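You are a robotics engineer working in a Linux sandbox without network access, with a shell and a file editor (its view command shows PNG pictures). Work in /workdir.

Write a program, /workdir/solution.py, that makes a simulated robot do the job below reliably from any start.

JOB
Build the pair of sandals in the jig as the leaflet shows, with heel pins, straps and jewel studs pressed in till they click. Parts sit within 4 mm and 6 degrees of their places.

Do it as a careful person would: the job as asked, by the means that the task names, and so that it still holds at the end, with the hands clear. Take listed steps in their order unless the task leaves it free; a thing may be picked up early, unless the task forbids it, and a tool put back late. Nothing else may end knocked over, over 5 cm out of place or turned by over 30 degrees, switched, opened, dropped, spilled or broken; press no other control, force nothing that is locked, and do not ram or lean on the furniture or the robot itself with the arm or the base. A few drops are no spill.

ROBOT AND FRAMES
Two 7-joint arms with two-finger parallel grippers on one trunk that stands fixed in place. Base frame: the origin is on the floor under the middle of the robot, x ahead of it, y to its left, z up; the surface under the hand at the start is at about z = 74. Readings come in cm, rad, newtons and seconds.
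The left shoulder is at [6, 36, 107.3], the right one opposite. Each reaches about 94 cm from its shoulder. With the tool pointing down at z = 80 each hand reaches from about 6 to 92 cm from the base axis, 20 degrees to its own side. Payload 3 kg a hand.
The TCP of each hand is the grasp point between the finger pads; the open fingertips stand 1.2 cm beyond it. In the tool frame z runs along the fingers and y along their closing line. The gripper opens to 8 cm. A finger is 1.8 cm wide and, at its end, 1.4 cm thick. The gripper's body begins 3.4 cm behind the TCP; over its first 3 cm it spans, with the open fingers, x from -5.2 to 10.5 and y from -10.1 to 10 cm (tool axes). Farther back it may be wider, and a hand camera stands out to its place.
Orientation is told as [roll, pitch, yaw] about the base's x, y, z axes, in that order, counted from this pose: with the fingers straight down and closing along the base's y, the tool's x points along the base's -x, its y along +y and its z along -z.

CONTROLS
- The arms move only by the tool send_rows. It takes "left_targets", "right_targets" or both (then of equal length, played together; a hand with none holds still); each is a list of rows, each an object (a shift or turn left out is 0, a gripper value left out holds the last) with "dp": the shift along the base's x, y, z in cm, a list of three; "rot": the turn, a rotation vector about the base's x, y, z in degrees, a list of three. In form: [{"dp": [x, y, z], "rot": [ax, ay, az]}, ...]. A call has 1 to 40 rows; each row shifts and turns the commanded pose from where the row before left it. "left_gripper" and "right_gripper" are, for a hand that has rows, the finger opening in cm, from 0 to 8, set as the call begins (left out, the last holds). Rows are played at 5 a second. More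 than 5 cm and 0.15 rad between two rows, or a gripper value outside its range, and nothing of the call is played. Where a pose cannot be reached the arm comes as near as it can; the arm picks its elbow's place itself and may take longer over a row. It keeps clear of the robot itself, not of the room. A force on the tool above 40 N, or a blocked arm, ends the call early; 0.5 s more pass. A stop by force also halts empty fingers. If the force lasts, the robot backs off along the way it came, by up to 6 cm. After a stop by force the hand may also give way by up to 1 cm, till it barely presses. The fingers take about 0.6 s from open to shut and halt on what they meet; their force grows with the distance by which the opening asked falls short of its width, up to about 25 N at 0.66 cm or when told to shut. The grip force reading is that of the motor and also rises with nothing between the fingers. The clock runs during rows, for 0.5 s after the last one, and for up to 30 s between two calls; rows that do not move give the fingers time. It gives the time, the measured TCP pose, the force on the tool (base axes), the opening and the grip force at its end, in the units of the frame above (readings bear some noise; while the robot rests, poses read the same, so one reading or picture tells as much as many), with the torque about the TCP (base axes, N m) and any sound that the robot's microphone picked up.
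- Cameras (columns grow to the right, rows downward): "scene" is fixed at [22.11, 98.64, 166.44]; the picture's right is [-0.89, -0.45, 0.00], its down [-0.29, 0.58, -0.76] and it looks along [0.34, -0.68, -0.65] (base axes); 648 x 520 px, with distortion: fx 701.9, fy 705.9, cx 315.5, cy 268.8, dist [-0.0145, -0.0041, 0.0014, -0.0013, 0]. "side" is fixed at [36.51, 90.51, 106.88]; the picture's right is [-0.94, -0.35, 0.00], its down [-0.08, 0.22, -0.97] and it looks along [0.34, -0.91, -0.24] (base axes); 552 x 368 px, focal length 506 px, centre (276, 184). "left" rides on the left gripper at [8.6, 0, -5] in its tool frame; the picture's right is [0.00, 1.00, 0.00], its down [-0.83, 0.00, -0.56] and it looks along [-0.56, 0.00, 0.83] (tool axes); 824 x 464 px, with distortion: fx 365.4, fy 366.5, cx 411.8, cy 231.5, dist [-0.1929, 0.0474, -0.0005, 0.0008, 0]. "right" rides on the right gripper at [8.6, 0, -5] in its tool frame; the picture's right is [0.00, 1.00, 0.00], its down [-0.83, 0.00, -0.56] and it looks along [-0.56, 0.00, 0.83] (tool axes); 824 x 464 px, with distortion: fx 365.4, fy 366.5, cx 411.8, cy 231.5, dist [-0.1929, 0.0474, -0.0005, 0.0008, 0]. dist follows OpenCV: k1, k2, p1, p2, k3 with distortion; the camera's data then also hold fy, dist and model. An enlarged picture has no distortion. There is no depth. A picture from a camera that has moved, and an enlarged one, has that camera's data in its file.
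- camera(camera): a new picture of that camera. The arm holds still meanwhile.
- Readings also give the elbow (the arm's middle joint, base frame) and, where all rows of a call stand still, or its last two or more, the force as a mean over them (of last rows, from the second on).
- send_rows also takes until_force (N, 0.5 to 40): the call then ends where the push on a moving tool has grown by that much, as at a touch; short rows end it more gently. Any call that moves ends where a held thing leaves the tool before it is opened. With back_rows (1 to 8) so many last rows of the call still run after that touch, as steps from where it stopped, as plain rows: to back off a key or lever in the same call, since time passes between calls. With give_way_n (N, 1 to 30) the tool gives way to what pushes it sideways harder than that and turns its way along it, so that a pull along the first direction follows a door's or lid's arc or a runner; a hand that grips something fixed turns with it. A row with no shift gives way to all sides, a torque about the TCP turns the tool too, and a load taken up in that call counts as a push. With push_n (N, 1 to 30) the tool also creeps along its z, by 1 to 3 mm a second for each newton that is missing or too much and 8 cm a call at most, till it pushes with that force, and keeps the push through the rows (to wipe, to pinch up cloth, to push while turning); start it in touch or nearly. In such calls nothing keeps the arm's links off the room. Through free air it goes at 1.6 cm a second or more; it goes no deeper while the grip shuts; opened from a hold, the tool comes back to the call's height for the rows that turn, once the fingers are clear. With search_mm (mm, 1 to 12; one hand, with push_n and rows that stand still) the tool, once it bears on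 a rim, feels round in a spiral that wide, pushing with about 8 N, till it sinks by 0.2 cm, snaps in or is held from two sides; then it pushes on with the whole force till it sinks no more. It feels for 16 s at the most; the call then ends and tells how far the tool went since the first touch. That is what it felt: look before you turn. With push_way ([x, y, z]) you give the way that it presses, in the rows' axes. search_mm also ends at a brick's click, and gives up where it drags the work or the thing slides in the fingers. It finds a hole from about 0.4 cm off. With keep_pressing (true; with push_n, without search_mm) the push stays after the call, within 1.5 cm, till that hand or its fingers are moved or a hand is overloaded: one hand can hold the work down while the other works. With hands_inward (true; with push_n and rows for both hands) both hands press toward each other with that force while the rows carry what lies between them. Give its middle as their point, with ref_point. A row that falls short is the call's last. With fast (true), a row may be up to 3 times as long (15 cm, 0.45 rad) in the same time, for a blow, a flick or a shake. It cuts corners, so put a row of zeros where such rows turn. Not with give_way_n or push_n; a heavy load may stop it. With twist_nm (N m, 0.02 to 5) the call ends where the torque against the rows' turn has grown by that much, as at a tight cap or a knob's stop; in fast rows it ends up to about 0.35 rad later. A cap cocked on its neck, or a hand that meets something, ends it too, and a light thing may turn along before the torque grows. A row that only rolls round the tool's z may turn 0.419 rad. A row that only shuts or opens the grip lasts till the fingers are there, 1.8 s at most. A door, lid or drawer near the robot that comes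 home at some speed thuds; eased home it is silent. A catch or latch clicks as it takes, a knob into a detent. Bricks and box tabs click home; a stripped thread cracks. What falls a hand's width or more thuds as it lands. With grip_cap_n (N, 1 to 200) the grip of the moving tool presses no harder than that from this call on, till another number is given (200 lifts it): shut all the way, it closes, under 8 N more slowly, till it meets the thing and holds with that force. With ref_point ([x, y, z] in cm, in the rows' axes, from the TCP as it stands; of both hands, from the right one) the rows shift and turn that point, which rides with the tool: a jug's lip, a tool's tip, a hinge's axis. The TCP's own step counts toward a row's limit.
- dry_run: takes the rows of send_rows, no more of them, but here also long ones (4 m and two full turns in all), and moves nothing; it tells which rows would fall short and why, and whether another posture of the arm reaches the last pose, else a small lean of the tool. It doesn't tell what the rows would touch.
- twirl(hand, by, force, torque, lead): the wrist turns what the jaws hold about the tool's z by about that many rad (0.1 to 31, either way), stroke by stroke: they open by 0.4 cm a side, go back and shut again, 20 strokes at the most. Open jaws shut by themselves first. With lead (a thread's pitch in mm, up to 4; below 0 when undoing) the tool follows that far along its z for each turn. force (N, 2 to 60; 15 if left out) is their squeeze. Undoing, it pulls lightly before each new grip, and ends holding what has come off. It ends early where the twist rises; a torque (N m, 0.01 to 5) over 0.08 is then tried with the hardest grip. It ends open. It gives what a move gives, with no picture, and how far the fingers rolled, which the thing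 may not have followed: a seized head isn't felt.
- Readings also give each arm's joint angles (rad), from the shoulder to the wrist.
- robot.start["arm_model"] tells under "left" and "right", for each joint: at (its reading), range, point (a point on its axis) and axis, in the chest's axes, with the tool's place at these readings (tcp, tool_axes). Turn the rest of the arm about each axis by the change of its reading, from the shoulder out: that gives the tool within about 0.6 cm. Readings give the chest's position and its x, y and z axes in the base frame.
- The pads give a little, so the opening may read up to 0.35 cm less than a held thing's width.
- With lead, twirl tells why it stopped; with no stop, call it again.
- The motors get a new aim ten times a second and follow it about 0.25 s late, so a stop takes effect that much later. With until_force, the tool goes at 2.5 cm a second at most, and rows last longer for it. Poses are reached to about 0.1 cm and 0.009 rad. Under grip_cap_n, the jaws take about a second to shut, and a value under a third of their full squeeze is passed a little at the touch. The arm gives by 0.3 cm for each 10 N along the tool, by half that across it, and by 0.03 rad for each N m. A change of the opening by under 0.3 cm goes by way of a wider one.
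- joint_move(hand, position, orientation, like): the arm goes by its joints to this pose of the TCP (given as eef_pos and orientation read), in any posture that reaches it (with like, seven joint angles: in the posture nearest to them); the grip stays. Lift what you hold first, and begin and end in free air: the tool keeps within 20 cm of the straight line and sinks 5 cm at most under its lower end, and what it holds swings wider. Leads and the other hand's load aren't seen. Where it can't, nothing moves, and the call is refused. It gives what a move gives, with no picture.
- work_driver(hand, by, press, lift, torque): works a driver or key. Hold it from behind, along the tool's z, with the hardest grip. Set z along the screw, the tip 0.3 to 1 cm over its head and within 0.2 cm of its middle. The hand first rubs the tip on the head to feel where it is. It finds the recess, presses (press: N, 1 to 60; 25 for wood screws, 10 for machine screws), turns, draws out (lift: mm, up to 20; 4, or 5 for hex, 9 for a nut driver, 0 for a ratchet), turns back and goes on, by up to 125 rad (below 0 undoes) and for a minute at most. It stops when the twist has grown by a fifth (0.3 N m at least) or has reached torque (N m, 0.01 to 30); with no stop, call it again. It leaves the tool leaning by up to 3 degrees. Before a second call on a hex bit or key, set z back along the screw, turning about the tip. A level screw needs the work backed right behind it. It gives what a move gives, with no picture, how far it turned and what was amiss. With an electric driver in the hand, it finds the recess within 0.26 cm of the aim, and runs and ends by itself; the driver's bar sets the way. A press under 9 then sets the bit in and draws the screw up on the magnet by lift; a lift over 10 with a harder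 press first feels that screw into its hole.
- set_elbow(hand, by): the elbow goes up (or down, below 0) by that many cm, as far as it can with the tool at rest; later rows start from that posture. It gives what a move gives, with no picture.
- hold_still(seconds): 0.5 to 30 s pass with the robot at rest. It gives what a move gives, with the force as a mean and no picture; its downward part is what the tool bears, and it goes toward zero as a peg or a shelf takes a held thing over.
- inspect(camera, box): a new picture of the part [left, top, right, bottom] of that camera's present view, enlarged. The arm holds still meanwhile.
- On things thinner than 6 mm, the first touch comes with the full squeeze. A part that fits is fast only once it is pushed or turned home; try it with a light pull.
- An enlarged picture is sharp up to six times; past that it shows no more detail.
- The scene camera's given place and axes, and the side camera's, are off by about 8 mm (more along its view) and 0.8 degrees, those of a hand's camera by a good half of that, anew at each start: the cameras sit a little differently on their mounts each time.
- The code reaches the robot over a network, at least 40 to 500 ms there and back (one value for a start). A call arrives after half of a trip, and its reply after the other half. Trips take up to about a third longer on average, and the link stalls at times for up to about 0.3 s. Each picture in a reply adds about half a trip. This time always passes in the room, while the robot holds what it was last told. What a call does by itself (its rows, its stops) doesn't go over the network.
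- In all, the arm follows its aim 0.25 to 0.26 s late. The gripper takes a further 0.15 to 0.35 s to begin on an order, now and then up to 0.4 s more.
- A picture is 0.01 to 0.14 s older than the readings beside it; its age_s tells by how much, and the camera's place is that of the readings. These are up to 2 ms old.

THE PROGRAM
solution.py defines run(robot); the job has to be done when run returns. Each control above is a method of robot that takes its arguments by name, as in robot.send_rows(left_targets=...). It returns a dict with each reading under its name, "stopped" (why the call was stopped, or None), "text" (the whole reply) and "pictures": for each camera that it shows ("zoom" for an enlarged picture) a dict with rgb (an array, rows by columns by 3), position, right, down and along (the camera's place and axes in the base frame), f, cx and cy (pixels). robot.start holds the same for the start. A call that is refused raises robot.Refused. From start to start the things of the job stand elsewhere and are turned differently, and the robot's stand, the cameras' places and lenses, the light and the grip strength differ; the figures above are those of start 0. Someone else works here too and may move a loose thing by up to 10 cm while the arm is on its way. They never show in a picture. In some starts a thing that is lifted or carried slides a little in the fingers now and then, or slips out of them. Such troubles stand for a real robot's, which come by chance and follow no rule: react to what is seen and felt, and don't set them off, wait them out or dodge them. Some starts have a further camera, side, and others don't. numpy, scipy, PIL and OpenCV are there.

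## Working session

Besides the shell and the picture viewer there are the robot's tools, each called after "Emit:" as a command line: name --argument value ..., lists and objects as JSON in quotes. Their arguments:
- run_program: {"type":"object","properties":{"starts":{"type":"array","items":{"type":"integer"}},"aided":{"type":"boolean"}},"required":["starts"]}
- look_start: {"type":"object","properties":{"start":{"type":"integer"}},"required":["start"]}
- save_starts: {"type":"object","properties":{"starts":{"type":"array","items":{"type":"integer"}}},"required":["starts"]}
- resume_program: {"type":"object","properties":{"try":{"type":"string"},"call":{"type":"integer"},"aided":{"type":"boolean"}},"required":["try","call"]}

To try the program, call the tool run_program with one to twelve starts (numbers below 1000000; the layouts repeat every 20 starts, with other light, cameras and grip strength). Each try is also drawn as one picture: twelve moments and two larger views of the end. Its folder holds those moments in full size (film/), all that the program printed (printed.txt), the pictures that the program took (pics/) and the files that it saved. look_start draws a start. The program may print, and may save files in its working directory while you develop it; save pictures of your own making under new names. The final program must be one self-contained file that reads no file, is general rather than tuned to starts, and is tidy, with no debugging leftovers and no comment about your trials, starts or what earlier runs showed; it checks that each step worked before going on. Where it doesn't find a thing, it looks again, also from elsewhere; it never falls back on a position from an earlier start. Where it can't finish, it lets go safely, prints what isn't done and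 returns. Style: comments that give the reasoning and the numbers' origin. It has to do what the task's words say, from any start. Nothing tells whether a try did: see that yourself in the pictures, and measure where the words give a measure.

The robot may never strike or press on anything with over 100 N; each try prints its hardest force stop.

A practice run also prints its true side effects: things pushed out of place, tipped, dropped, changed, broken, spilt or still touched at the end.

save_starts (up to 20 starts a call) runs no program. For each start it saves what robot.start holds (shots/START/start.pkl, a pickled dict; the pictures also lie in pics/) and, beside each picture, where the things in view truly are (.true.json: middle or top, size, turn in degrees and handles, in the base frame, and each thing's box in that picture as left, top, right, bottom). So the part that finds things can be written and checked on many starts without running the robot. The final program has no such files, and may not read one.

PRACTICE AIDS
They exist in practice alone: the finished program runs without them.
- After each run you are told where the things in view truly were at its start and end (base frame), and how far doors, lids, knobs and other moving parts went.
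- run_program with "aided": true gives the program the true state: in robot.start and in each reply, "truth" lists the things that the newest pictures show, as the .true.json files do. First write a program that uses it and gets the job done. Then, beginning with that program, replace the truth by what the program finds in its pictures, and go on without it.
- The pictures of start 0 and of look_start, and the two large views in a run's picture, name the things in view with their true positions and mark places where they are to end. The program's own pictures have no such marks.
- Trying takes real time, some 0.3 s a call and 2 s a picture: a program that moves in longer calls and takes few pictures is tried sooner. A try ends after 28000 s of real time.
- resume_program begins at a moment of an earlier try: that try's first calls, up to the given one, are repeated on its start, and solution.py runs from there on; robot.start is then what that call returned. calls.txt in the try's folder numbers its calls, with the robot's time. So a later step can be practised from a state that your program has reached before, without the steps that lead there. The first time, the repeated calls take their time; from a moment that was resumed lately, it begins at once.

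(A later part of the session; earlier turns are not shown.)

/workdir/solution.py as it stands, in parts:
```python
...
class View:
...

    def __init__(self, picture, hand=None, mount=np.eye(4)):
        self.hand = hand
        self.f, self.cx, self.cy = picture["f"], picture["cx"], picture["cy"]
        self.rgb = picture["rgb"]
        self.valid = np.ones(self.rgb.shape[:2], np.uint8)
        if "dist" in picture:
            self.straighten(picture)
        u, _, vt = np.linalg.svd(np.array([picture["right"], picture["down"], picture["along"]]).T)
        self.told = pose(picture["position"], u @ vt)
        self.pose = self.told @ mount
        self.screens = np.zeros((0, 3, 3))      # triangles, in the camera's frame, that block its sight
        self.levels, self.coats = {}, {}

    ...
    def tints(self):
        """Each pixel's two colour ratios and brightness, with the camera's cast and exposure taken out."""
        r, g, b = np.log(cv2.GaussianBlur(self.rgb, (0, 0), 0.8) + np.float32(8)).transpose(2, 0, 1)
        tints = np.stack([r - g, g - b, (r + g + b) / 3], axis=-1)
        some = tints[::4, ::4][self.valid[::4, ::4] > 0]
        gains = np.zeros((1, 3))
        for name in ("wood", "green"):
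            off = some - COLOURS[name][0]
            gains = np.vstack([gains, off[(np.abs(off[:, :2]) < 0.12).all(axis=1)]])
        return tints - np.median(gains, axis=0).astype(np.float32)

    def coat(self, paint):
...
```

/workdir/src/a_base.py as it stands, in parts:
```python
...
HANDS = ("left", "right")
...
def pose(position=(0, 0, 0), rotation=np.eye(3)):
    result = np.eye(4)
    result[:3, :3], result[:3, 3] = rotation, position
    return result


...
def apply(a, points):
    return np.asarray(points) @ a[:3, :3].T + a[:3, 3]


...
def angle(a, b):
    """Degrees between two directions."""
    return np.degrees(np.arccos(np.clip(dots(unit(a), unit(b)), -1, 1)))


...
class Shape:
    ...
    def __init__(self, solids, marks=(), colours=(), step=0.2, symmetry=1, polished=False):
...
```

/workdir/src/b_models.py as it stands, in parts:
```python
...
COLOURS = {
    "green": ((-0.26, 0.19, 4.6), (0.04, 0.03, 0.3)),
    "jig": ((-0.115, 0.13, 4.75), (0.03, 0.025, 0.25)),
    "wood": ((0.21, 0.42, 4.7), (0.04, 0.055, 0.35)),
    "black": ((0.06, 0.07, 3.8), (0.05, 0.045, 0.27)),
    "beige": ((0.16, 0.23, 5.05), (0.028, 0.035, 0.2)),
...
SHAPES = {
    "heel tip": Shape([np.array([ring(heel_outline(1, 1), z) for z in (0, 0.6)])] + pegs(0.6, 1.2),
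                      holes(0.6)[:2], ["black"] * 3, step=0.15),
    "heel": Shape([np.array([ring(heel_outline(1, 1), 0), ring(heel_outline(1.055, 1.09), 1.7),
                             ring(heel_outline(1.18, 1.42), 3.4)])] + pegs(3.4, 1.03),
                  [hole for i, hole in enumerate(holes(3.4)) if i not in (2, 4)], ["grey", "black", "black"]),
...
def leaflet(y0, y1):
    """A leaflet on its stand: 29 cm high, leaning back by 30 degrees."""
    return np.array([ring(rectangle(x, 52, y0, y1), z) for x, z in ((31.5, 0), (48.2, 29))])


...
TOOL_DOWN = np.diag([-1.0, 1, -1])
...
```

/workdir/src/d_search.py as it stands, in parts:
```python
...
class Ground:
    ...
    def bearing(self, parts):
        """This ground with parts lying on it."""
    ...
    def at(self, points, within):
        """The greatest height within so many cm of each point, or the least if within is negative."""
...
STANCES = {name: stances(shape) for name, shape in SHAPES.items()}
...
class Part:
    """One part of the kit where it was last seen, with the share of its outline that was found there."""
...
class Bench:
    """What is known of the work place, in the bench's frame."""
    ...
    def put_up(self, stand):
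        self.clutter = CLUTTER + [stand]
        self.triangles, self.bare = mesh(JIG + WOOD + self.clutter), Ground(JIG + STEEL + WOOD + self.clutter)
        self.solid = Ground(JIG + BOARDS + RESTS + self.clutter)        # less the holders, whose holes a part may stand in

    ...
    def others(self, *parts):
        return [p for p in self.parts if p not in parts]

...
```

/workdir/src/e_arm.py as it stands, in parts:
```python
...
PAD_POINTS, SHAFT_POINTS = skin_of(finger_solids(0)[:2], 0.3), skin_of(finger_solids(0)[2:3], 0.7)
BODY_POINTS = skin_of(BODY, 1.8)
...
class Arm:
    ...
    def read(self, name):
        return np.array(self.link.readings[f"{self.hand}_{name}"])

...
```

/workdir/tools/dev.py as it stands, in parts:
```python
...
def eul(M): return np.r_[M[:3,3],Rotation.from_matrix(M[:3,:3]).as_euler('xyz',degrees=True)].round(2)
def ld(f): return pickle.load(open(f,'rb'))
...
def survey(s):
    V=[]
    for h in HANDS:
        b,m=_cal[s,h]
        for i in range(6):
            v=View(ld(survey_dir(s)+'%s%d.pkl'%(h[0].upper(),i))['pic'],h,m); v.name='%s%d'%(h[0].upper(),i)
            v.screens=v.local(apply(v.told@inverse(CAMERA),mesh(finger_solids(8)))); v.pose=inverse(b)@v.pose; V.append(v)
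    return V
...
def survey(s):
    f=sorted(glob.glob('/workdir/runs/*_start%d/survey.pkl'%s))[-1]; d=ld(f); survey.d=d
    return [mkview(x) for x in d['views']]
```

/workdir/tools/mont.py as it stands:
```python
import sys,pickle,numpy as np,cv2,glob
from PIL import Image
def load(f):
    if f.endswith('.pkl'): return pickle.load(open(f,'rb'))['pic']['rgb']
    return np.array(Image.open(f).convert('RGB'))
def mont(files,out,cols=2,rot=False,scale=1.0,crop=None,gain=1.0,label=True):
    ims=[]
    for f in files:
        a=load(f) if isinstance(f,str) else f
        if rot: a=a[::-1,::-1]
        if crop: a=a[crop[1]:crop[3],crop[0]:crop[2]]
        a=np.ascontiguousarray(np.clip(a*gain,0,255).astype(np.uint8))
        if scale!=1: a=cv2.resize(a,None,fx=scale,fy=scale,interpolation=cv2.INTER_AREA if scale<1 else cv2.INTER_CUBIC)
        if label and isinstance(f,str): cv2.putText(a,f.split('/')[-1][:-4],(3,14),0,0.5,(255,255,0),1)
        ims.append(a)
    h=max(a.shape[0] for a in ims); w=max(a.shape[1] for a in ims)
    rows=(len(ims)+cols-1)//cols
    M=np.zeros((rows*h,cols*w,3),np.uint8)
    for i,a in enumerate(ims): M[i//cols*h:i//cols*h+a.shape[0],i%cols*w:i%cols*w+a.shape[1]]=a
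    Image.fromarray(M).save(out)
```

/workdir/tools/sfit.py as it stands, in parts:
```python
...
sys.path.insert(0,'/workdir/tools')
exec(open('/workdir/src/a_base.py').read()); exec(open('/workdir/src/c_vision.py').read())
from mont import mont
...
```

```bash
cd /workdir && cat tools/dev.py tools/t_plan.py tools/x_survey.py tools/build.py tools/t_det.py; ls runs start0/pics
```

```text
import sys,pickle,glob,os,json,time
sys.path.insert(0,'/workdir/tools')
for _f in sorted(glob.glob('/workdir/src/*.py')): exec(compile(open(_f).read(),_f,'exec'))
from mont import mont
np.set_printoptions(precision=3,suppress=True,linewidth=200)
def mnt(x): return pose(x[:3],Rotation.from_rotvec(x[3:]).as_matrix())
def six(M): return np.r_[M[:3,3],np.degrees(Rotation.from_matrix(M[:3,:3]).as_rotvec())]
def eul(M): return np.r_[M[:3,3],Rotation.from_matrix(M[:3,:3]).as_euler('xyz',degrees=True)].round(2)
def ld(f): return pickle.load(open(f,'rb'))
def draw(v,items,up=1,rot=True,crop=None,gain=1.2,blockers=()):
    im=np.clip(cv2.resize(v.rgb,None,fx=up,fy=up,interpolation=cv2.INTER_CUBIC)*float(gain),0,255).astype(np.uint8); P=[]
    cols=[(255,0,255),(0,255,255),(255,255,0),(255,60,60)]
    for k,(shape,at) in enumerate(items):
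        e=Edges(v,shape,at,blockers,most=5000); p=(v.project(apply(at,shape.edge[e.index]))+0.5)*up-0.5; P.append(p)
        for q in p: cv2.circle(im,(int(round(q[0]*16)),int(round(q[1]*16))),10,cols[k%4],-1,cv2.LINE_AA,4)
    if crop:
        p=(v.project(apply(items[0][1],items[0][0].hull))+.5)*up-.5
        c=(p.min(0)+p.max(0))/2; w,h=crop; s=max(((p.max(0)-p.min(0))*1.4/[w,h]))
        M=np.array([[1/s,0,w/2-c[0]/s],[0,1/s,h/2-c[1]/s]]); im=cv2.warpAffine(im,M,(w,h),flags=cv2.INTER_AREA)
    return np.ascontiguousarray(im[::-1,::-1]) if rot else im
def survey_dir(s): return '/workdir/runs/%s_start%d/'%('007' if s<10 else '008',s)
_cal=ld('/workdir/view/cal.pkl') if os.path.exists('/workdir/view/cal.pkl') else {}
def survey(s):
    V=[]
    for h in HANDS:
        b,m=_cal[s,h]
        for i in range(6):
            v=View(ld(survey_dir(s)+'%s%d.pkl'%(h[0].upper(),i))['pic'],h,m); v.name='%s%d'%(h[0].upper(),i)
            v.screens=v.local(apply(v.told@inverse(CAMERA),mesh(finger_solids(8)))); v.pose=inverse(b)@v.pose; V.append(v)
    return V
def ortho(v,xr,yr,z=0,res=.08,step=5):
    x=np.arange(xr[1],xr[0],-res); y=np.arange(yr[1],yr[0],-res); XX,YY=np.meshgrid(x,y,indexing='ij')
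    P=np.stack([XX,YY,0*XX+z],-1); uv=v.project(P).astype(np.float32)
    a=np.clip(cv2.remap(v.rgb,uv[...,0],uv[...,1],cv2.INTER_LINEAR)*1.2*v.shows(P)[...,None],0,255).astype(np.uint8); g=a.copy()
    for t in np.arange(np.ceil(xr[0]/step)*step,xr[1],step):
        c=int((xr[1]-t)/res); cv2.line(g,(0,c),(len(y),c),(255,0,255),1); cv2.putText(a,'%g'%t,(2,c),0,.4,(255,255,0),1)
    for t in np.arange(np.ceil(yr[0]/step)*step,yr[1],step):
        c=int((yr[1]-t)/res); cv2.line(g,(c,0),(c,len(x)),(255,0,255),1); cv2.putText(a,'%g'%t,(c+2,12),0,.4,(255,255,0),1)
    return cv2.addWeighted(a,.7,g,.3,0)
TN={'heel tip':'heel tip','pegged heel':'heel','left slotted sole':'left sole','right slotted sole':'right sole','bent shank':'shank','left footbed':'left footbed','right footbed':'right footbed','padded heel pin':'pin','tall silver strap':'tall strap','low glitter strap':'low strap','jewel stud':'stud'}
Y0=[2,-3,7,12,-3,7,7,2,12,7,-3,7,7,2,-3,-3,12,7,7,7]
def truth(s):
    seen={}
    for f in sorted(glob.glob(f'/workdir/shots/{s}/pics/*.true.json')+glob.glob(f'/workdir/shots/{s+20}/pics/*.true.json')):
        for t in json.load(open(f))['things']: seen[t['name'],tuple(np.round(t['centre'][:2]))]=(TN[t['name']],np.array(t['centre'])-[52.6,Y0[s%20],74],t['yaw'],t['tilt'])
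    return list(seen.values())
def mkview(d):
    v=View.__new__(View); v.votes=None; v.__dict__.update(d); return v
def survey(s):
    f=sorted(glob.glob('/workdir/runs/*_start%d/survey.pkl'%s))[-1]; d=ld(f); survey.d=d
    return [mkview(x) for x in d['views']]
from dev import *
class R: start=ld('/workdir/shots/0/start.pkl')
for n in SHAPES:
    t=time.time(); g=grips_of(n); print(n,len(g.tools),'%.1f'%(time.time()-t),end='; ')
print()
def desc(h,name):
    if h is None: return '-'
    g=h.grip; return '%s w%.1f th%d lean%d c%.1f'%(h.arm.hand[0],h.width,angle(g[:3,2],-Z),angle(h.tool[:3,2],-Z),h.cost)
for s in map(int,sys.argv[1:]):
    B=Bench(); B.put_up(leaflet(-21.4,21.4)); B.parts=[Part(*p) for p in ld('/workdir/view/found%d.pkl'%s)]
    L=Link(R); arms=[Arm(L,h,pose((52.6,Y0[s%20],74))) for h in HANDS]; seats=[]
    for st in STEPS:
        for side in HANDS: seats.append(Seat(st,side,seats))
    for seat in seats:
        c=[p for p in B.parts if p.name==seat.name and not p.fitted]
        if not c: p=Part(seat.name,seat.pose()); B.parts.append(p)
        else:
            p=max(c,key=lambda p:p.centre()[1]*SIDE[seat.side]); t=time.time(); G=grips_of(p.name); g=B.bare.bearing(B.others(p))
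            picks=G.holds(p.at,g,arms); g2=B.bare.bearing([q for q in B.others(p) if q.fitted or abs(q.centre()[1])>12 or q.centre()[0]>22])
            puts=G.holds(seat.pose(),g2,arms,seat.step.lifts,upright=3); pl=best_plan(G,picks,puts); t1=time.time()-t
            line='%-13s %s n%d/%d %.1fs '%(p.name,p.centre().round()[:2].astype(int),len(picks),len(puts),t1)+('%.1f %s -> %s lift %.2f'%(pl.cost,desc(pl.pick,p.name),desc(pl.put,p.name),(pl.put.tool@inverse(pl.put.grip))[2,3]-seat.pose()[2,3]) if pl else 'NONE')
            if not pl or pl.cost>4:
                t=time.time(); hs=handy_stances(p.name,puts); tp={}
                for a in arms:
                    am=cheapest(G,picks,a,60)
                    if len(am): tp.update(table_holds(p.name,hs,g,a,am))
                pl=best_plan(G,picks,tp); line+=' || %s '%[(round(c,1),int(angle(x[:,2],Z))) for c,x in hs]+('%.1f %s -> %s'%(pl.cost,desc(pl.pick,p.name),desc(pl.put,p.name)) if pl else 'NONE')+' %.1fs'%(time.time()-t)
            print(line.replace('np.float64',''))
        p.at=seat.pose(); p.fitted=True; seat.part=p
def run(robot):
    import pickle, time
    j = Job(robot)
    a = j.arms['left']
    views = j.survey(SURVEY)
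    t = time.time(); j.calibrate(views)
    for v in views: v.levels = {}; v.coats = {}
    pickle.dump(dict(views=[v.__dict__ for v in views], arms={h: (a.base, a.mount, a.offsets) for h, a in j.arms.items()},
                     start={k: v for k, v in robot.start.items()}), open('survey.pkl', 'wb'))
    if abs(a.base[1, 3] - 12) < 1:
        print(np.std(a.offsets, axis=0).round(4), np.mean(a.offsets, axis=0).round(4))
        for x in (40, 44):
            goal = pose((x, 30, 1), turn(Y, -42) @ TOOL_DOWN)
            t = time.time(); r = a.dry_run([shifted(goal, [-10, 0, 10]), goal]); print({k: v for k, v in r.items() if k != 'truth'}, time.time() - t)
import glob,sys
s=''.join(open(f).read() for f in sorted(glob.glob('/workdir/src/*.py')))
for f in sys.argv[1:]: s+='\n\n'+open(f).read()
open('/workdir/solution.py','w').write(s); compile(s,'solution.py','exec'); print(len(s.splitlines()),'lines')
from dev import *
for s in map(int,sys.argv[1:]):
    V=survey(s); T=truth(s%20); t=time.time(); B=Bench(); la,lq=B.find_leaflet(V); t1=time.time()-t
    found,doubt=B.search(V,*AREA,KIT,[]); line='leaf %s %.2f %.0fs'%(eul(la)[[0,1,5]],lq,t1)
    def d(p): 
        c=[(np.linalg.norm(p.centre()-x[1]),x[3]) for x in T if x[0]==p.name] or [(99,0)]
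        return min(c)
    for p in found:
        dd,tl=d(p); ta=angle(p.at[:3,2],Z)
        if (dd>.5 and not (dd>15 and p.name in('stud','low strap'))) or (dd<.5 and abs(ta-tl)>10) or p.score<.68: line+=' | %s %.2f d%.1f t%d/%d'%(p.name,p.score,dd,ta,tl)
    miss=list(KIT)
    for p in found: miss.remove(p.name)
    for n in set(miss): line+=' || MISS %s x%d'%(n,miss.count(n))+''.join(' (%.2f d%.1f %s)'%(p.score,d(p)[0],p.centre().round()[:2]) for p in [p for p in doubt if p.name==n][:3])
    print(s,'%.0fs'%(time.time()-t),line,flush=True)
    pickle.dump([(p.name,p.at,p.score) for p in found],open('/workdir/view/found%d.pkl'%s,'wb'))
runs:
002_start1
003_start0
004_start0
005_start0
007_start0
007_start1
007_start2
007_start3
007_start4
007_start5
007_start6
007_start7
007_start8
007_start9
008_start10
008_start11
008_start12
008_start13
008_start14
008_start15
008_start16
008_start17
008_start18
008_start19
009_start10
010_start22
010_start23
010_start25
010_start32

start0/pics:
000_left.json
000_left.png
000_right.json
000_right.png
000_scene.json
000_scene.png
000_side.json
000_side.png
```

View /workdir/start0/pics/000_scene.png

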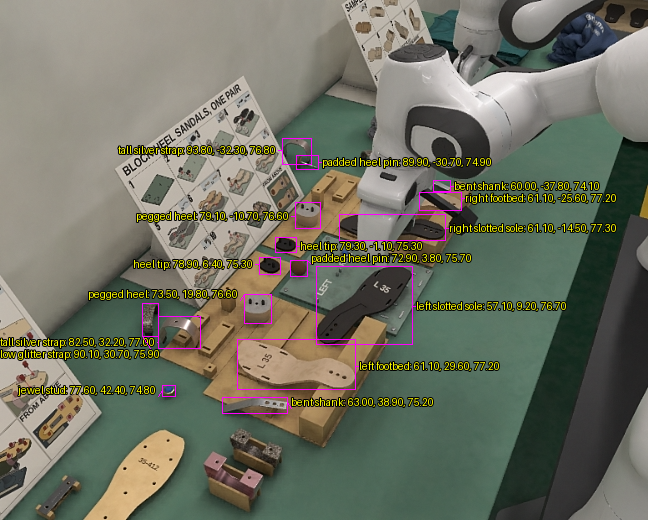

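```bash
cd /workdir && export OMP_NUM_THREADS=1 && cd tools && time python t_plan.py 0
```

```text
heel tip 1250 1.6; heel 1454 1.9; left sole 1287 3.7; right sole 1282 3.4; shank 3416 4.7; left footbed 1312 2.6; right footbed 1293 2.9; pin 715 1.8; tall strap 2259 3.8; low strap 2704 3.3; stud 721 1.2; 
heel tip      [26  4] n1/54 0.6s 2.3 l w3.6 th0 lean1 c1.0 -> l w3.6 th0 lean0 c0.5 lift 0.18
heel tip      [27 -3] n0/42 0.5s NONE || [((0.7), 0)] NONE 0.2s
heel          [21 18] n156/403 1.0s 0.2 l w5.1 th0 lean0 c0.0 -> l w5.1 th0 lean0 c0.0 lift 0.00
heel          [ 27 -13] n0/330 0.6s NONE || [((0.0), 0)] NONE 0.2s
left sole     [5 7] n37/634 0.9s 2.8 r w5.4 th17 lean4 c0.3 -> r w5.4 th17 lean17 c0.5 lift 0.00
right sole    [  8 -16] n160/633 1.0s 0.6 r w5.6 th0 lean0 c0.0 -> r w5.6 th0 lean0 c0.0 lift 0.00
shank         [10 37] n12/8 0.5s 1.5 l w1.5 th0 lean5 c0.0 -> l w1.5 th0 lean0 c0.8 lift 0.40
shank         [  7 -40] n3/8 0.6s NONE || [((1.5), 17)] NONE 0.1s
left footbed  [ 8 28] n92/344 0.9s 0.6 l w5.5 th0 lean0 c0.0 -> l w5.5 th0 lean0 c0.0 lift 0.00
right footbed [  8 -28] n110/349 0.8s 0.6 r w5.5 th0 lean0 c0.0 -> r w5.5 th0 lean0 c0.0 lift 0.00
pin           [20  2] n450/156 3.8s 3.8 l w3.4 th27 lean44 c1.3 -> l w3.4 th27 lean27 c1.3 lift 1.00
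pin           [ 37 -33] n47/157 2.6s NONE || [((0.2), 0)] NONE 0.7s
tall strap    [30 30] n681/1563 2.8s 1.3 l w2.4 th8 lean5 c0.3 -> l w2.4 th8 lean8 c0.1 lift -0.00
tall strap    [ 41 -34] n268/1277 3.1s 2.8 r w2.4 th18 lean17 c0.7 -> r w2.4 th18 lean18 c0.5 lift 0.00
low strap     [38 29] n276/56 1.5s NONE || [((0.6), 0)] 4.1 l w1.8 th26 lean26 c0.8 -> l w1.8 th26 lean26 c1.6 0.9s
low strap     [ 24 -41] n638/62 2.2s 1.0 r w6.2 th8 lean9 c0.4 -> r w6.2 th8 lean8 c0.1 lift -0.00
stud          [25 40] n41/35 0.7s 0.9 l w2.0 th0 lean14 c0.1 -> l w2.0 th0 lean0 c0.0 lift 0.00
stud          [14 -5] n0/35 0.7s NONE || [((0.6), 0), ((1.1), 34)] NONE 0.2s
real	1m0.070s
user	0m58.422s
sys	0m1.612s
```

```bash
cd /workdir/tools && export OMP_NUM_THREADS=1 && cat > t_dbg.py <<'E'
from dev import *
s=0
B=Bench(); B.put_up(leaflet(-21.4,21.4)); B.parts=[Part(*p) for p in ld('/workdir/view/found%d.pkl'%s)]
for p in B.parts: print(p.name,eul(p.at),round(p.score,2))
def rep(ground,tool,op):
    half=op/2*Y; out=[]
    for nm,pts,w,ab in [('pad',np.r_[PAD_POINTS+half,(PAD_POINTS+half)*[1,-1,1]],.1,.05),('shaft',np.r_[SHAFT_POINTS+half,(SHAFT_POINTS+half)*[1,-1,1]],.3,.25),('body',BODY_POINTS,1,.8)]:
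        q=apply(tool,pts); r=q[:,2]-ground.at(q,w)-ab; i=r.argmin(); out.append('%s %.2f at %s (tool %s)'%(nm,r[i],q[i].round(1),pts[i].round(1)))
    return '; '.join(out)
for p in B.parts:
    if p.name in('heel tip','heel','stud'):
        g=B.bare.bearing(B.others(p)); G=grips_of(p.name); print(p.name,eul(p.at))
        for i in np.nonzero(angle(G.tools[:,:3,2],-Z)<1)[0]:
            t=p.at@G.tools[i]
            if G.costs[i]<.35: print('  ',G.widths[i],G.costs[i],eul(t@pose(rotation=TOOL_DOWN)),rep(g,t,G.widths[i]+.9))
E
python t_dbg.py
```

```text
shank [ 7.32 35.67  2.52 -0.53 -5.06 22.15] 0.94
heel tip [ 26.55   4.31   0.36  -0.12   1.14 -14.07] 0.91
heel tip [27.01 -3.12  0.39 -0.62  2.07  2.25] 0.88
left footbed [-0.01 27.61  5.03  0.25  0.04 -0.13] 0.88
left sole [   6.9    15.43    1.35   -3.37  -19.88 -105.31] 0.88
right footbed [ -0.03 -27.57   5.02  -0.19   0.03  -0.02] 0.86
pin [ 20.08   3.74   2.41  27.98  69.19 125.78] 0.82
shank [  10.89  -39.47    0.53    2.8   -18.72 -175.6 ] 0.82
low strap [ 24.35 -40.54   0.96  -0.48   0.35  49.45] 0.82
pin [ 39.03 -31.97   1.7    7.85  72.39  29.82] 0.83
heel [21.26 17.92  0.41  0.13  0.36 21.45] 0.78
heel [ 26.88 -12.74   0.43  -0.2   -0.49   1.99] 0.77
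low strap [37.56 28.68  0.92  0.56 -0.73 27.96] 0.76
right sole [  0.   -16.49   5.01  -0.     0.21  -0.04] 0.87
stud [14.01 -5.22  1.28  5.68 15.57 27.93] 0.73
tall strap [ 41.12 -34.33   1.02   0.08  -0.46  97.26] 0.83
tall strap [ 29.85  30.18   1.17   3.93   0.17 105.01] 0.83
stud [24.91 40.27  0.43 -5.19 13.38  9.39] 0.64
heel tip [ 26.55   4.31   0.36  -0.12   1.14 -14.07]
   3.6 0.2 [ 26.57   4.3    1.09  -0.12   1.14 -14.07] pad -0.63 at [28.   7.7 -0.2] (tool [-0.6  3.6  1.2]); shaft 0.92 at [28.3  7.7  1.6] (tool [-0.9  3.8 -0.5]); body -0.45 at [19.7  4.5  4.4] (tool [ 6.8 -1.5 -3.2])
   3.6 0.30000000000000004 [ 26.57   4.3    1.46  -0.12   1.14 -14.07] pad -0.26 at [28.   7.7  0.2] (tool [-0.6  3.6  1.2]); shaft 1.29 at [28.4  7.7  1.9] (tool [-0.9  3.8 -0.5]); body -0.08 at [19.7  4.5  4.8] (tool [ 6.8 -1.5 -3.2])
   3.6 0.2 [ 26.57   4.3    1.09   0.12  -1.14 165.93] pad -0.63 at [28.   7.7 -0.2] (tool [ 0.6 -3.6  1.2]); shaft 0.92 at [28.3  7.7  1.6] (tool [ 0.9 -3.8 -0.5]); body -9.29 at [37.3  3.2  4.1] (tool [10.6 -1.5 -3.2])
   3.6 0.30000000000000004 [ 26.57   4.3    1.46   0.12  -1.14 165.93] pad -0.26 at [28.   7.7  0.2] (tool [ 0.6 -3.6  1.2]); shaft 1.29 at [28.4  7.7  1.9] (tool [ 0.9 -3.8 -0.5]); body -8.92 at [37.3  3.2  4.4] (tool [10.6 -1.5 -3.2])
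   4.0 0.0 [  26.28    4.38    1.1    -1.14   -0.12 -104.07] pad -0.68 at [30.1  4.  -0.2] (tool [0.6 3.8 1.2]); shaft -0.42 at [21.7  4.5  2.6] (tool [-1.  -4.5 -1.4]); body -8.11 at [36.7  3.9  4.3] (tool [ 2.1 10.2 -3.4])
   4.0 0.1 [  26.28    4.38    1.47   -1.14   -0.12 -104.07] pad -0.31 at [30.1  4.   0.1] (tool [0.6 3.8 1.2]); shaft -0.05 at [21.7  4.5  3. ] (tool [-1.  -4.5 -1.4]); body -7.74 at [36.8  3.9  4.7] (tool [ 2.1 10.2 -3.4])
   4.0 0.25 [  26.29    4.38    1.67   -1.14   -0.12 -104.07] pad -0.11 at [30.1  4.   0.3] (tool [0.6 3.8 1.2]); shaft 0.15 at [21.7  4.5  3.2] (tool [-1.  -4.5 -1.4]); body -7.54 at [36.8  3.9  4.9] (tool [ 2.1 10.2 -3.4])
   4.0 0.0 [26.28  4.38  1.1   1.14  0.12 75.93] pad -0.68 at [30.1  4.  -0.2] (tool [-0.6 -3.8  1.2]); shaft -0.42 at [21.7  4.5  2.6] (tool [ 1.   4.5 -1.4]); body -8.11 at [36.7  3.9  4.3] (tool [ -2.1 -10.2  -3.4])
   4.0 0.1 [26.28  4.38  1.47  1.14  0.12 75.93] pad -0.31 at [30.1  4.   0.1] (tool [-0.6 -3.8  1.2]); shaft -0.05 at [21.7  4.5  3. ] (tool [ 1.   4.5 -1.4]); body -7.74 at [36.8  3.9  4.7] (tool [ -2.1 -10.2  -3.4])
   4.0 0.25 [26.29  4.38  1.67  1.14  0.12 75.93] pad -0.11 at [30.1  4.   0.3] (tool [-0.6 -3.8  1.2]); shaft 0.15 at [21.7  4.5  3.2] (tool [ 1.   4.5 -1.4]); body -7.54 at [36.8  3.9  4.9] (tool [ -2.1 -10.2  -3.4])
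heel tip [27.01 -3.12  0.39 -0.62  2.07  2.25]
   3.6 0.2 [27.03 -3.12  1.12 -0.62  2.07  2.25] pad -0.58 at [27.6 -5.4 -0.1] (tool [-0.6 -2.2  1.2]); shaft 0.97 at [28.1 -6.1  1.6] (tool [-0.9 -3.1 -0.5]); body -1.08 at [ 28.6 -13.2   4.6] (tool [ -1.  -10.2  -3.4])
   3.6 0.30000000000000004 [27.05 -3.11  1.49 -0.62  2.07  2.25] pad -0.21 at [27.6 -5.4  0.2] (tool [-0.6 -2.2  1.2]); shaft 1.34 at [28.1 -6.1  2. ] (tool [-0.9 -3.1 -0.5]); body -0.71 at [ 28.6 -13.2   5. ] (tool [ -1.  -10.2  -3.4])
   3.6 0.2 [  27.03   -3.12    1.12    0.62   -2.07 -177.75] pad -0.58 at [27.6 -5.4 -0.1] (tool [0.6 2.2 1.2]); shaft 0.97 at [28.1 -6.1  1.6] (tool [ 0.9  3.1 -0.5]); body -10.42 at [37.7 -1.2  3.9] (tool [10.6 -1.5 -3.2])
   3.6 0.30000000000000004 [  27.05   -3.11    1.49    0.62   -2.07 -177.75] pad -0.21 at [27.6 -5.4  0.2] (tool [0.6 2.2 1.2]); shaft 1.34 at [28.1 -6.1  2. ] (tool [ 0.9  3.1 -0.5]); body -10.05 at [37.7 -1.2  4.3] (tool [10.6 -1.5 -3.2])
   4.0 0.0 [ 26.73  -3.13   1.13  -2.07  -0.62 -87.73] pad -0.72 at [30.5 -2.4 -0.3] (tool [0.6 3.8 1.2]); shaft 0.83 at [30.7 -2.1  1.5] (tool [ 0.9  4.  -0.5]); body -8.36 at [37.2 -4.8  5. ] (tool [-2.1 10.2 -4.2])
   4.0 0.1 [ 26.75  -3.12   1.5   -2.07  -0.62 -87.73] pad -0.35 at [30.5 -2.4  0.1] (tool [0.6 3.8 1.2]); shaft 1.20 at [30.7 -2.1  1.8] (tool [ 0.9  4.  -0.5]); body -7.99 at [37.2 -4.8  5.4] (tool [-2.1 10.2 -4.2])
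   4.0 0.25 [ 26.75  -3.12   1.7   -2.07  -0.62 -87.73] pad -0.15 at [30.5 -2.4  0.3] (tool [0.6 3.8 1.2]); shaft 1.40 at [30.7 -2.1  2. ] (tool [ 0.9  4.  -0.5]); body -7.79 at [37.2 -4.8  5.6] (tool [-2.1 10.2 -4.2])
   4.0 0.0 [26.73 -3.13  1.13  2.07  0.62 92.27] pad -0.72 at [30.5 -2.4 -0.3] (tool [-0.6 -3.8  1.2]); shaft 0.83 at [30.7 -2.1  1.5] (tool [-0.9 -4.  -0.5]); body -8.36 at [37.2 -4.8  5. ] (tool [  2.1 -10.2  -4.2])
   4.0 0.1 [26.75 -3.12  1.5   2.07  0.62 92.27] pad -0.35 at [30.5 -2.4  0.1] (tool [-0.6 -3.8  1.2]); shaft 1.20 at [30.7 -2.1  1.8] (tool [-0.9 -4.  -0.5]); body -7.99 at [37.2 -4.8  5.4] (tool [  2.1 -10.2  -4.2])
   4.0 0.25 [26.75 -3.12  1.7   2.07  0.62 92.27] pad -0.15 at [30.5 -2.4  0.3] (tool [-0.6 -3.8  1.2]); shaft 1.40 at [30.7 -2.1  2. ] (tool [-0.9 -4.  -0.5]); body -7.79 at [37.2 -4.8  5.6] (tool [  2.1 -10.2  -4.2])
heel [21.26 17.92  0.41  0.13  0.36 21.45]
   5.11 0.2 [21.28 17.92  4.09  0.13  0.36 21.45] pad 2.38 at [23.4 14.   2.8] (tool [-0.6 -4.4  1.2]); shaft 3.93 at [23.8 14.   4.6] (tool [-0.9 -4.5 -0.5]); body 2.26 at [26.8 18.2  8.5] (tool [-5.2 -1.7 -4.4])
   5.11 0.30000000000000004 [21.29 17.92  4.46  0.13  0.36 21.45] pad 2.75 at [23.4 14.   3.2] (tool [-0.6 -4.4  1.2]); shaft 4.30 at [23.8 14.   4.9] (tool [-0.9 -4.5 -0.5]); body 2.63 at [26.8 18.2  8.8] (tool [-5.2 -1.7 -4.4])
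   5.11 0.2 [  21.28   17.92    4.09   -0.13   -0.36 -158.55] pad 2.38 at [23.4 14.   2.8] (tool [0.6 4.4 1.2]); shaft 3.93 at [23.8 14.   4.6] (tool [ 0.9  4.5 -0.5]); body 1.04 at [29.1 19.4  7.2] (tool [ 7.8  1.5 -3.2])
   5.11 0.30000000000000004 [  21.29   17.92    4.46   -0.13   -0.36 -158.55] pad 2.75 at [23.4 14.   3.2] (tool [0.6 4.4 1.2]); shaft 4.30 at [23.8 14.   4.9] (tool [ 0.9  4.5 -0.5]); body 1.41 at [29.1 19.4  7.6] (tool [ 7.8  1.5 -3.2])
   4.72 0.0 [ 20.96  17.79   4.1   -0.36   0.13 -68.55] pad 1.82 at [17.3 16.8  2.9] (tool [ 0.4 -3.7  1.2]); shaft 0.16 at [25.9 19.   5.8] (tool [-0.7  5.  -1.8]); body 1.24 at [28.7 18.5  7.4] (tool [-2.1  7.4 -3.4])
   4.72 0.1 [ 20.96  17.79   4.47  -0.36   0.13 -68.55] pad 2.19 at [17.3 16.8  3.2] (tool [ 0.4 -3.7  1.2]); shaft 0.53 at [25.9 19.   6.2] (tool [-0.7  5.  -1.8]); body 1.61 at [28.7 18.5  7.8] (tool [-2.1  7.4 -3.4])
   4.72 0.25 [ 20.96  17.79   4.67  -0.36   0.13 -68.55] pad 2.39 at [17.3 16.8  3.4] (tool [ 0.4 -3.7  1.2]); shaft 0.73 at [25.9 19.   6.4] (tool [-0.7  5.  -1.8]); body 1.81 at [28.7 18.5  8. ] (tool [-2.1  7.4 -3.4])
   4.72 0.0 [ 20.96  17.79   4.1    0.36  -0.13 111.45] pad 1.82 at [17.3 16.8  2.9] (tool [-0.4  3.7  1.2]); shaft 0.49 at [26.2 18.7  6.1] (tool [ 1.1 -5.2 -2.1]); body 1.24 at [28.7 18.5  7.4] (tool [ 2.1 -7.4 -3.4])
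   4.72 0.1 [ 20.96  17.79   4.47   0.36  -0.13 111.45] pad 2.19 at [17.3 16.8  3.2] (tool [-0.4  3.7  1.2]); shaft 0.86 at [26.2 18.7  6.5] (tool [ 1.1 -5.2 -2.1]); body 1.61 at [28.7 18.5  7.8] (tool [ 2.1 -7.4 -3.4])
   4.72 0.25 [ 20.96  17.79   4.67   0.36  -0.13 111.45] pad 2.39 at [17.3 16.8  3.4] (tool [-0.4  3.7  1.2]); shaft 1.06 at [26.2 18.7  6.7] (tool [ 1.1 -5.2 -2.1]); body 1.81 at [28.7 18.5  8. ] (tool [ 2.1 -7.4 -3.4])
heel [ 26.88 -12.74   0.43  -0.2   -0.49   1.99]
   5.11 0.2 [ 26.85 -12.73   4.11  -0.2   -0.49   1.99] pad 2.39 at [26.2 -8.3  2.8] (tool [0.6 4.4 1.2]); shaft -1.03 at [ 26.1 -17.3   4.6] (tool [ 0.9 -4.5 -0.5]); body 1.32 at [ 26.  -18.5   7.5] (tool [ 1.  -5.8 -3.4])
   5.11 0.30000000000000004 [ 26.84 -12.73   4.48  -0.2   -0.49   1.99] pad 2.76 at [26.2 -8.3  3.2] (tool [0.6 4.4 1.2]); shaft -0.66 at [ 26.1 -17.3   5. ] (tool [ 0.9 -4.5 -0.5]); body 1.69 at [ 26.  -18.5   7.9] (tool [ 1.  -5.8 -3.4])
   5.11 0.2 [  26.85  -12.73    4.11    0.2     0.49 -178.01] pad 2.39 at [26.2 -8.3  2.8] (tool [-0.6 -4.4  1.2]); shaft -1.03 at [ 26.1 -17.3   4.6] (tool [-0.9  4.5 -0.5]); body -5.97 at [ 37.4 -10.9   7.4] (tool [10.6 -1.5 -3.2])
   5.11 0.30000000000000004 [  26.84  -12.73    4.48    0.2     0.49 -178.01] pad 2.76 at [26.2 -8.3  3.2] (tool [-0.6 -4.4  1.2]); shaft -0.66 at [ 26.1 -17.3   5. ] (tool [-0.9  4.5 -0.5]); body -5.60 at [ 37.4 -10.8   7.8] (tool [10.6 -1.5 -3.2])
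   4.72 0.0 [ 26.5  -12.74   4.11   0.49  -0.2  -88.01] pad 2.37 at [ 22.3 -12.3   2.8] (tool [ 0.6 -4.2  1.2]); shaft 3.92 at [ 22.1 -12.    4.6] (tool [ 0.9 -4.3 -0.5]); body -4.81 at [ 36.6 -10.3   7.6] (tool [ 2.1 10.2 -3.4])
   4.72 0.1 [ 26.49 -12.74   4.48   0.49  -0.2  -88.01] pad 2.74 at [ 22.3 -12.3   3.2] (tool [ 0.6 -4.2  1.2]); shaft 4.29 at [ 22.1 -12.    4.9] (tool [ 0.9 -4.3 -0.5]); body -4.44 at [ 36.6 -10.3   8. ] (tool [ 2.1 10.2 -3.4])
   4.72 0.25 [ 26.49 -12.74   4.68   0.49  -0.2  -88.01] pad 2.94 at [ 22.3 -12.3   3.4] (tool [ 0.6 -4.2  1.2]); shaft 4.49 at [ 22.1 -12.    5.1] (tool [ 0.9 -4.3 -0.5]); body -4.24 at [ 36.6 -10.3   8.2] (tool [ 2.1 10.2 -3.4])
   4.72 0.0 [ 26.5  -12.74   4.11  -0.49   0.2   91.99] pad 2.37 at [ 22.3 -12.3   2.8] (tool [-0.6  4.2  1.2]); shaft 3.92 at [ 22.1 -12.    4.6] (tool [-0.9  4.3 -0.5]); body -4.81 at [ 36.6 -10.3   7.6] (tool [ -2.1 -10.2  -3.4])
   4.72 0.1 [ 26.49 -12.74   4.48  -0.49   0.2   91.99] pad 2.74 at [ 22.3 -12.3   3.2] (tool [-0.6  4.2  1.2]); shaft 4.29 at [ 22.1 -12.    4.9] (tool [-0.9  4.3 -0.5]); body -4.44 at [ 36.6 -10.3   8. ] (tool [ -2.1 -10.2  -3.4])
   4.72 0.25 [ 26.49 -12.74   4.68  -0.49   0.2   91.99] pad 2.94 at [ 22.3 -12.3   3.4] (tool [-0.6  4.2  1.2]); shaft 4.49 at [ 22.1 -12.    5.1] (tool [-0.9  4.3 -0.5]); body -4.24 at [ 36.6 -10.3   8.2] (tool [ -2.1 -10.2  -3.4])
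stud [14.01 -5.22  1.28  5.68 15.57 27.93]
   2.0 0.0 [14.21 -5.19  1.94  5.68 15.57 27.93] pad -0.53 at [15.6 -7.5  0.3] (tool [-0.6 -2.8  1.2]); shaft 0.85 at [16.4 -7.4  1.9] (tool [-0.9 -3.  -0.5]); body 1.60 at [ 20.6 -13.7   3.9] (tool [ -1.  -10.2  -3.4])
   2.0 0.1 [14.31 -5.18  2.29  5.68 15.57 27.93] pad -0.18 at [15.7 -7.5  0.7] (tool [-0.6 -2.8  1.2]); shaft 1.20 at [16.5 -7.4  2.3] (tool [-0.9 -3.  -0.5]); body 1.96 at [ 20.7 -13.7   4.3] (tool [ -1.  -10.2  -3.4])
   2.0 0.25 [14.37 -5.17  2.48  5.68 15.57 27.93] pad 0.01 at [15.7 -7.5  0.9] (tool [-0.6 -2.8  1.2]); shaft 1.39 at [16.6 -7.4  2.4] (tool [-0.9 -3.  -0.5]); body 2.15 at [ 20.7 -13.7   4.5] (tool [ -1.  -10.2  -3.4])
stud [24.91 40.27  0.43 -5.19 13.38  9.39]
   2.0 0.0 [25.06 40.35  1.09 -5.19 13.38  9.39] pad -0.55 at [24.8 43.1 -0.5] (tool [-0.6  2.8  1.2]); shaft 0.86 at [25.5 43.5  1.1] (tool [-0.9  3.  -0.5]); body -1.91 at [29.5 32.   4.7] (tool [-2.1 -9.3 -3.4])
   2.0 0.1 [25.14 40.4   1.45 -5.19 13.38  9.39] pad -0.19 at [24.9 43.1 -0.1] (tool [-0.6  2.8  1.2]); shaft 1.22 at [25.5 43.5  1.5] (tool [-0.9  3.  -0.5]); body -1.55 at [29.6 32.1  5.1] (tool [-2.1 -9.3 -3.4])
   2.0 0.25 [25.18 40.43  1.64 -5.19 13.38  9.39] pad 0.00 at [24.9 43.1  0.1] (tool [-0.6  2.8  1.2]); shaft 1.41 at [25.6 43.5  1.7] (tool [-0.9  3.  -0.5]); body -1.36 at [29.6 32.1  5.3] (tool [-2.1 -9.3 -3.4])
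```

```bash
cd /workdir/tools && export OMP_NUM_THREADS=1 && df -h /workdir | tail -1 && cat > t_dbg.py <<'E'
from dev import *
for n in SHAPES:
    print(n,[np.round(-s[2],2).tolist() for s in STANCES[n]], len(SHAPES[n].points), len(SHAPES[n].triangles))
print(len(PAD_POINTS),len(SHAFT_POINTS),len(BODY_POINTS))
d=ld('/workdir/shots/0/start.pkl'); print(d.keys())
E
python t_dbg.py; cat ../runs/010_start22/calls.txt | head -20; ls ../runs/010_start22; du -sh ../runs/010_start22
```

```text
/dev/vda        252G  2.7G   79G   4% /
heel tip [[-0.0, -0.0, -1.0], [0.0, 0.57, 0.82], [-0.0, -0.57, 0.82], [-0.77, -0.0, 0.64], [-0.08, 1.0, -0.0], [-0.08, -1.0, -0.0], [0.97, -0.0, 0.23], [-1.0, 0.0, -0.0]] 903 164
heel [[-0.0, -0.0, -1.0], [1.0, -0.0, -0.09], [-0.08, -0.97, -0.22], [-0.08, 0.97, -0.22], [-0.0, -0.38, 0.92], [0.0, 0.38, 0.92], [-0.99, -0.0, -0.12], [-0.71, -0.68, -0.18], [-0.71, 0.68, -0.18], [-0.59, -0.0, 0.81], [0.6, -0.19, 0.78]] 1147 192
left sole [[-0.0, -0.0, -1.0], [0.22, -0.0, 0.97], [-0.3, 0.0, -0.95], [0.12, 0.82, 0.55], [0.12, -0.82, 0.56], [0.01, 0.96, 0.28], [0.01, -0.96, 0.28], [-0.23, -0.86, -0.46], [-0.09, 1.0, 0.01], [-0.09, -1.0, -0.0], [-0.18, 0.95, -0.25]] 1876 132
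right sole [[-0.0, -0.0, -1.0], [0.22, -0.0, 0.97], [-0.3, -0.0, -0.95], [0.12, -0.82, 0.55], [0.12, 0.82, 0.56], [0.01, -0.96, 0.28], [0.01, 0.96, 0.28], [-0.23, 0.86, -0.46], [-0.09, -1.0, 0.01], [-0.09, 1.0, -0.0], [-0.18, -0.95, -0.25]] 1876 132
shank [[-0.0, -0.0, -1.0], [0.53, -0.0, 0.85], [0.23, -0.0, 0.97], [-0.0, -1.0, -0.0], [0.0, 1.0, -0.0], [-0.3, -0.0, -0.95]] 599 36
left footbed [[-0.0, -0.0, -1.0], [0.22, -0.0, 0.97], [-0.3, 0.0, -0.95], [0.12, 0.82, 0.55], [0.12, -0.82, 0.56], [0.01, 0.96, 0.28], [-0.23, -0.86, -0.46], [0.01, -0.96, 0.28], [-0.09, 1.0, 0.01], [-0.09, -1.0, -0.0], [-0.18, 0.95, -0.25]] 1782 132
right footbed [[-0.0, -0.0, -1.0], [0.22, -0.0, 0.97], [-0.3, -0.0, -0.95], [0.12, -0.82, 0.55], [0.12, 0.82, 0.56], [0.01, -0.96, 0.28], [-0.23, 0.86, -0.46], [0.01, 0.96, 0.28], [-0.09, -1.0, 0.01], [-0.09, 1.0, -0.0], [-0.18, -0.95, -0.25]] 1782 132
pin [[-0.0, -0.0, -1.0], [0.0, -0.0, 1.0], [0.95, -0.0, -0.32]] 690 172
tall strap [[-0.0, -0.0, -1.0], [-1.0, 0.0, -0.0], [0.0, -0.0, 1.0]] 1096 116
low strap [[-0.0, -0.0, -1.0], [-1.0, 0.0, -0.0], [0.0, -0.0, 1.0]] 710 116
stud [[-0.0, -0.0, -1.0], [0.0, -0.0, 1.0], [0.67, -0.0, 0.74], [0.57, -0.0, -0.82], [1.0, -0.0, -0.02]] 602 196
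316 85 593
dict_keys(['stopped', 'text', 'time_s', 'left_eef_pos', 'left_orientation', 'left_wrist_force', 'left_ft_torque', 'left_opening', 'left_gripper_force', 'left_joint angles', 'left_elbow', 'right_eef_pos', 'right_orientation', 'right_wrist_force', 'right_ft_torque', 'right_opening', 'right_gripper_force', 'right_joint angles', 'right_elbow', 'chest position', 'chest axes', 'pictures', 'arm_model'])
1 3.3 s send_rows
2 3.5 s camera
3 3.9 s camera
4 6.5 s send_rows
5 6.7 s camera
6 7.1 s camera
7 9.5 s send_rows
8 9.7 s camera
9 10.1 s camera
10 12.7 s send_rows
11 12.9 s camera
12 13.3 s camera
13 15.2 s send_rows
14 15.4 s camera
15 15.8 s camera
16 18.1 s send_rows
17 18.4 s camera
18 18.8 s camera
19 21.9 s send_rows
20 22.1 s camera
calls.txt
film
film.png
pics
printed.txt
solution.py
survey.pkl
69M	../runs/010_start22
```

```bash
cd /workdir && python - <<'E'
import re
def sub(f,a,b,n=1):
    s=open(f).read(); assert s.count(a)>=1,(f,a); open(f,'w').write(s.replace(a,b,n))
# --- vision: colour cast per camera
f='src/c_vision.py'
sub(f,'''    def __init__(self, picture, hand=None, mount=np.eye(4)):
        self.hand = hand
''','''    def __init__(self, picture, hand=None, mount=np.eye(4), cast=np.zeros(3)):
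        self.hand, self.cast = hand, cast
''')
sub(f,'''        """Each pixel's two colour ratios and brightness, with the camera's cast and exposure taken out."""
        r, g, b = np.log(cv2.GaussianBlur(self.rgb, (0, 0), 0.8) + np.float32(8)).transpose(2, 0, 1)
        tints = np.stack([r - g, g - b, (r + g + b) / 3], axis=-1)
        some = tints[::4, ::4][self.valid[::4, ::4] > 0]
        gains = np.zeros((1, 3))
        for name in ("wood", "green"):
            off = some - COLOURS[name][0]
            gains = np.vstack([gains, off[(np.abs(off[:, :2]) < 0.12).all(axis=1)]])
        return tints - np.median(gains, axis=0).astype(np.float32)
''','''        """Each pixel's two colour ratios and brightness, with the camera's cast taken out."""
        r, g, b = np.log(cv2.GaussianBlur(self.rgb, (0, 0), 0.8) + np.float32(8)).transpose(2, 0, 1)
        return np.stack([r - g, g - b, (r + g + b) / 3], axis=-1) - np.float32(self.cast)

    def off_colour(self):
        """By how much the wood and the green table differ from their usual tints."""
        some = self.tints()[::4, ::4][self.valid[::4, ::4] > 0]
        off = np.vstack([some - COLOURS[name][0] for name in ("wood", "green")] + [np.zeros(3)])
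        return np.median(off[(np.abs(off[:, :2]) < 0.12).all(axis=1)], axis=0)
''')
E
cd tools && cat > t_cast.py <<'E'
from dev import *
for s in (22,23,25):
    V=survey(s)
    for h in HANDS:
        o=[]
        for v in V:
            v.cast=np.zeros(3)
            if v.hand==h: o.append(v.off_colour())
        print(s,h,np.median(o,0),np.std(o,0), np.array(o)[:,2].round(2))
E
OMP_NUM_THREADS=1 python t_cast.py
```

```text
22 left [ 0.017 -0.027  0.207] [0.005 0.003 0.04 ] [0.24 0.3  0.18 0.18 0.17 0.19 0.21 0.25 0.26 0.22 0.18]
22 right [0.078 0.017 0.01 ] [0.005 0.003 0.051] [ 0.02  0.04  0.04 -0.04 -0.1  -0.05  0.01  0.06  0.07 -0.01 -0.04]
23 left [ 0.015 -0.036  0.042] [0.005 0.004 0.073] [-0.04  0.08 -0.06  0.04  0.02 -0.08  0.04  0.15  0.12  0.08 -0.06]
23 right [-0.004 -0.05   0.078] [0.004 0.004 0.063] [ 0.07  0.2   0.12  0.07  0.04  0.11 -0.03  0.01  0.15  0.08  0.09]
25 left [-0.025 -0.02   0.006] [0.005 0.003 0.054] [-0.04 -0.01 -0.08  0.01  0.02  0.01 -0.01  0.14  0.04  0.07 -0.01]
25 right [ 0.007 -0.008  0.071] [0.004 0.004 0.076] [ 0.12  0.16  0.02  0.07 -0.02 -0.12  0.02  0.06  0.12  0.09  0.12]
```

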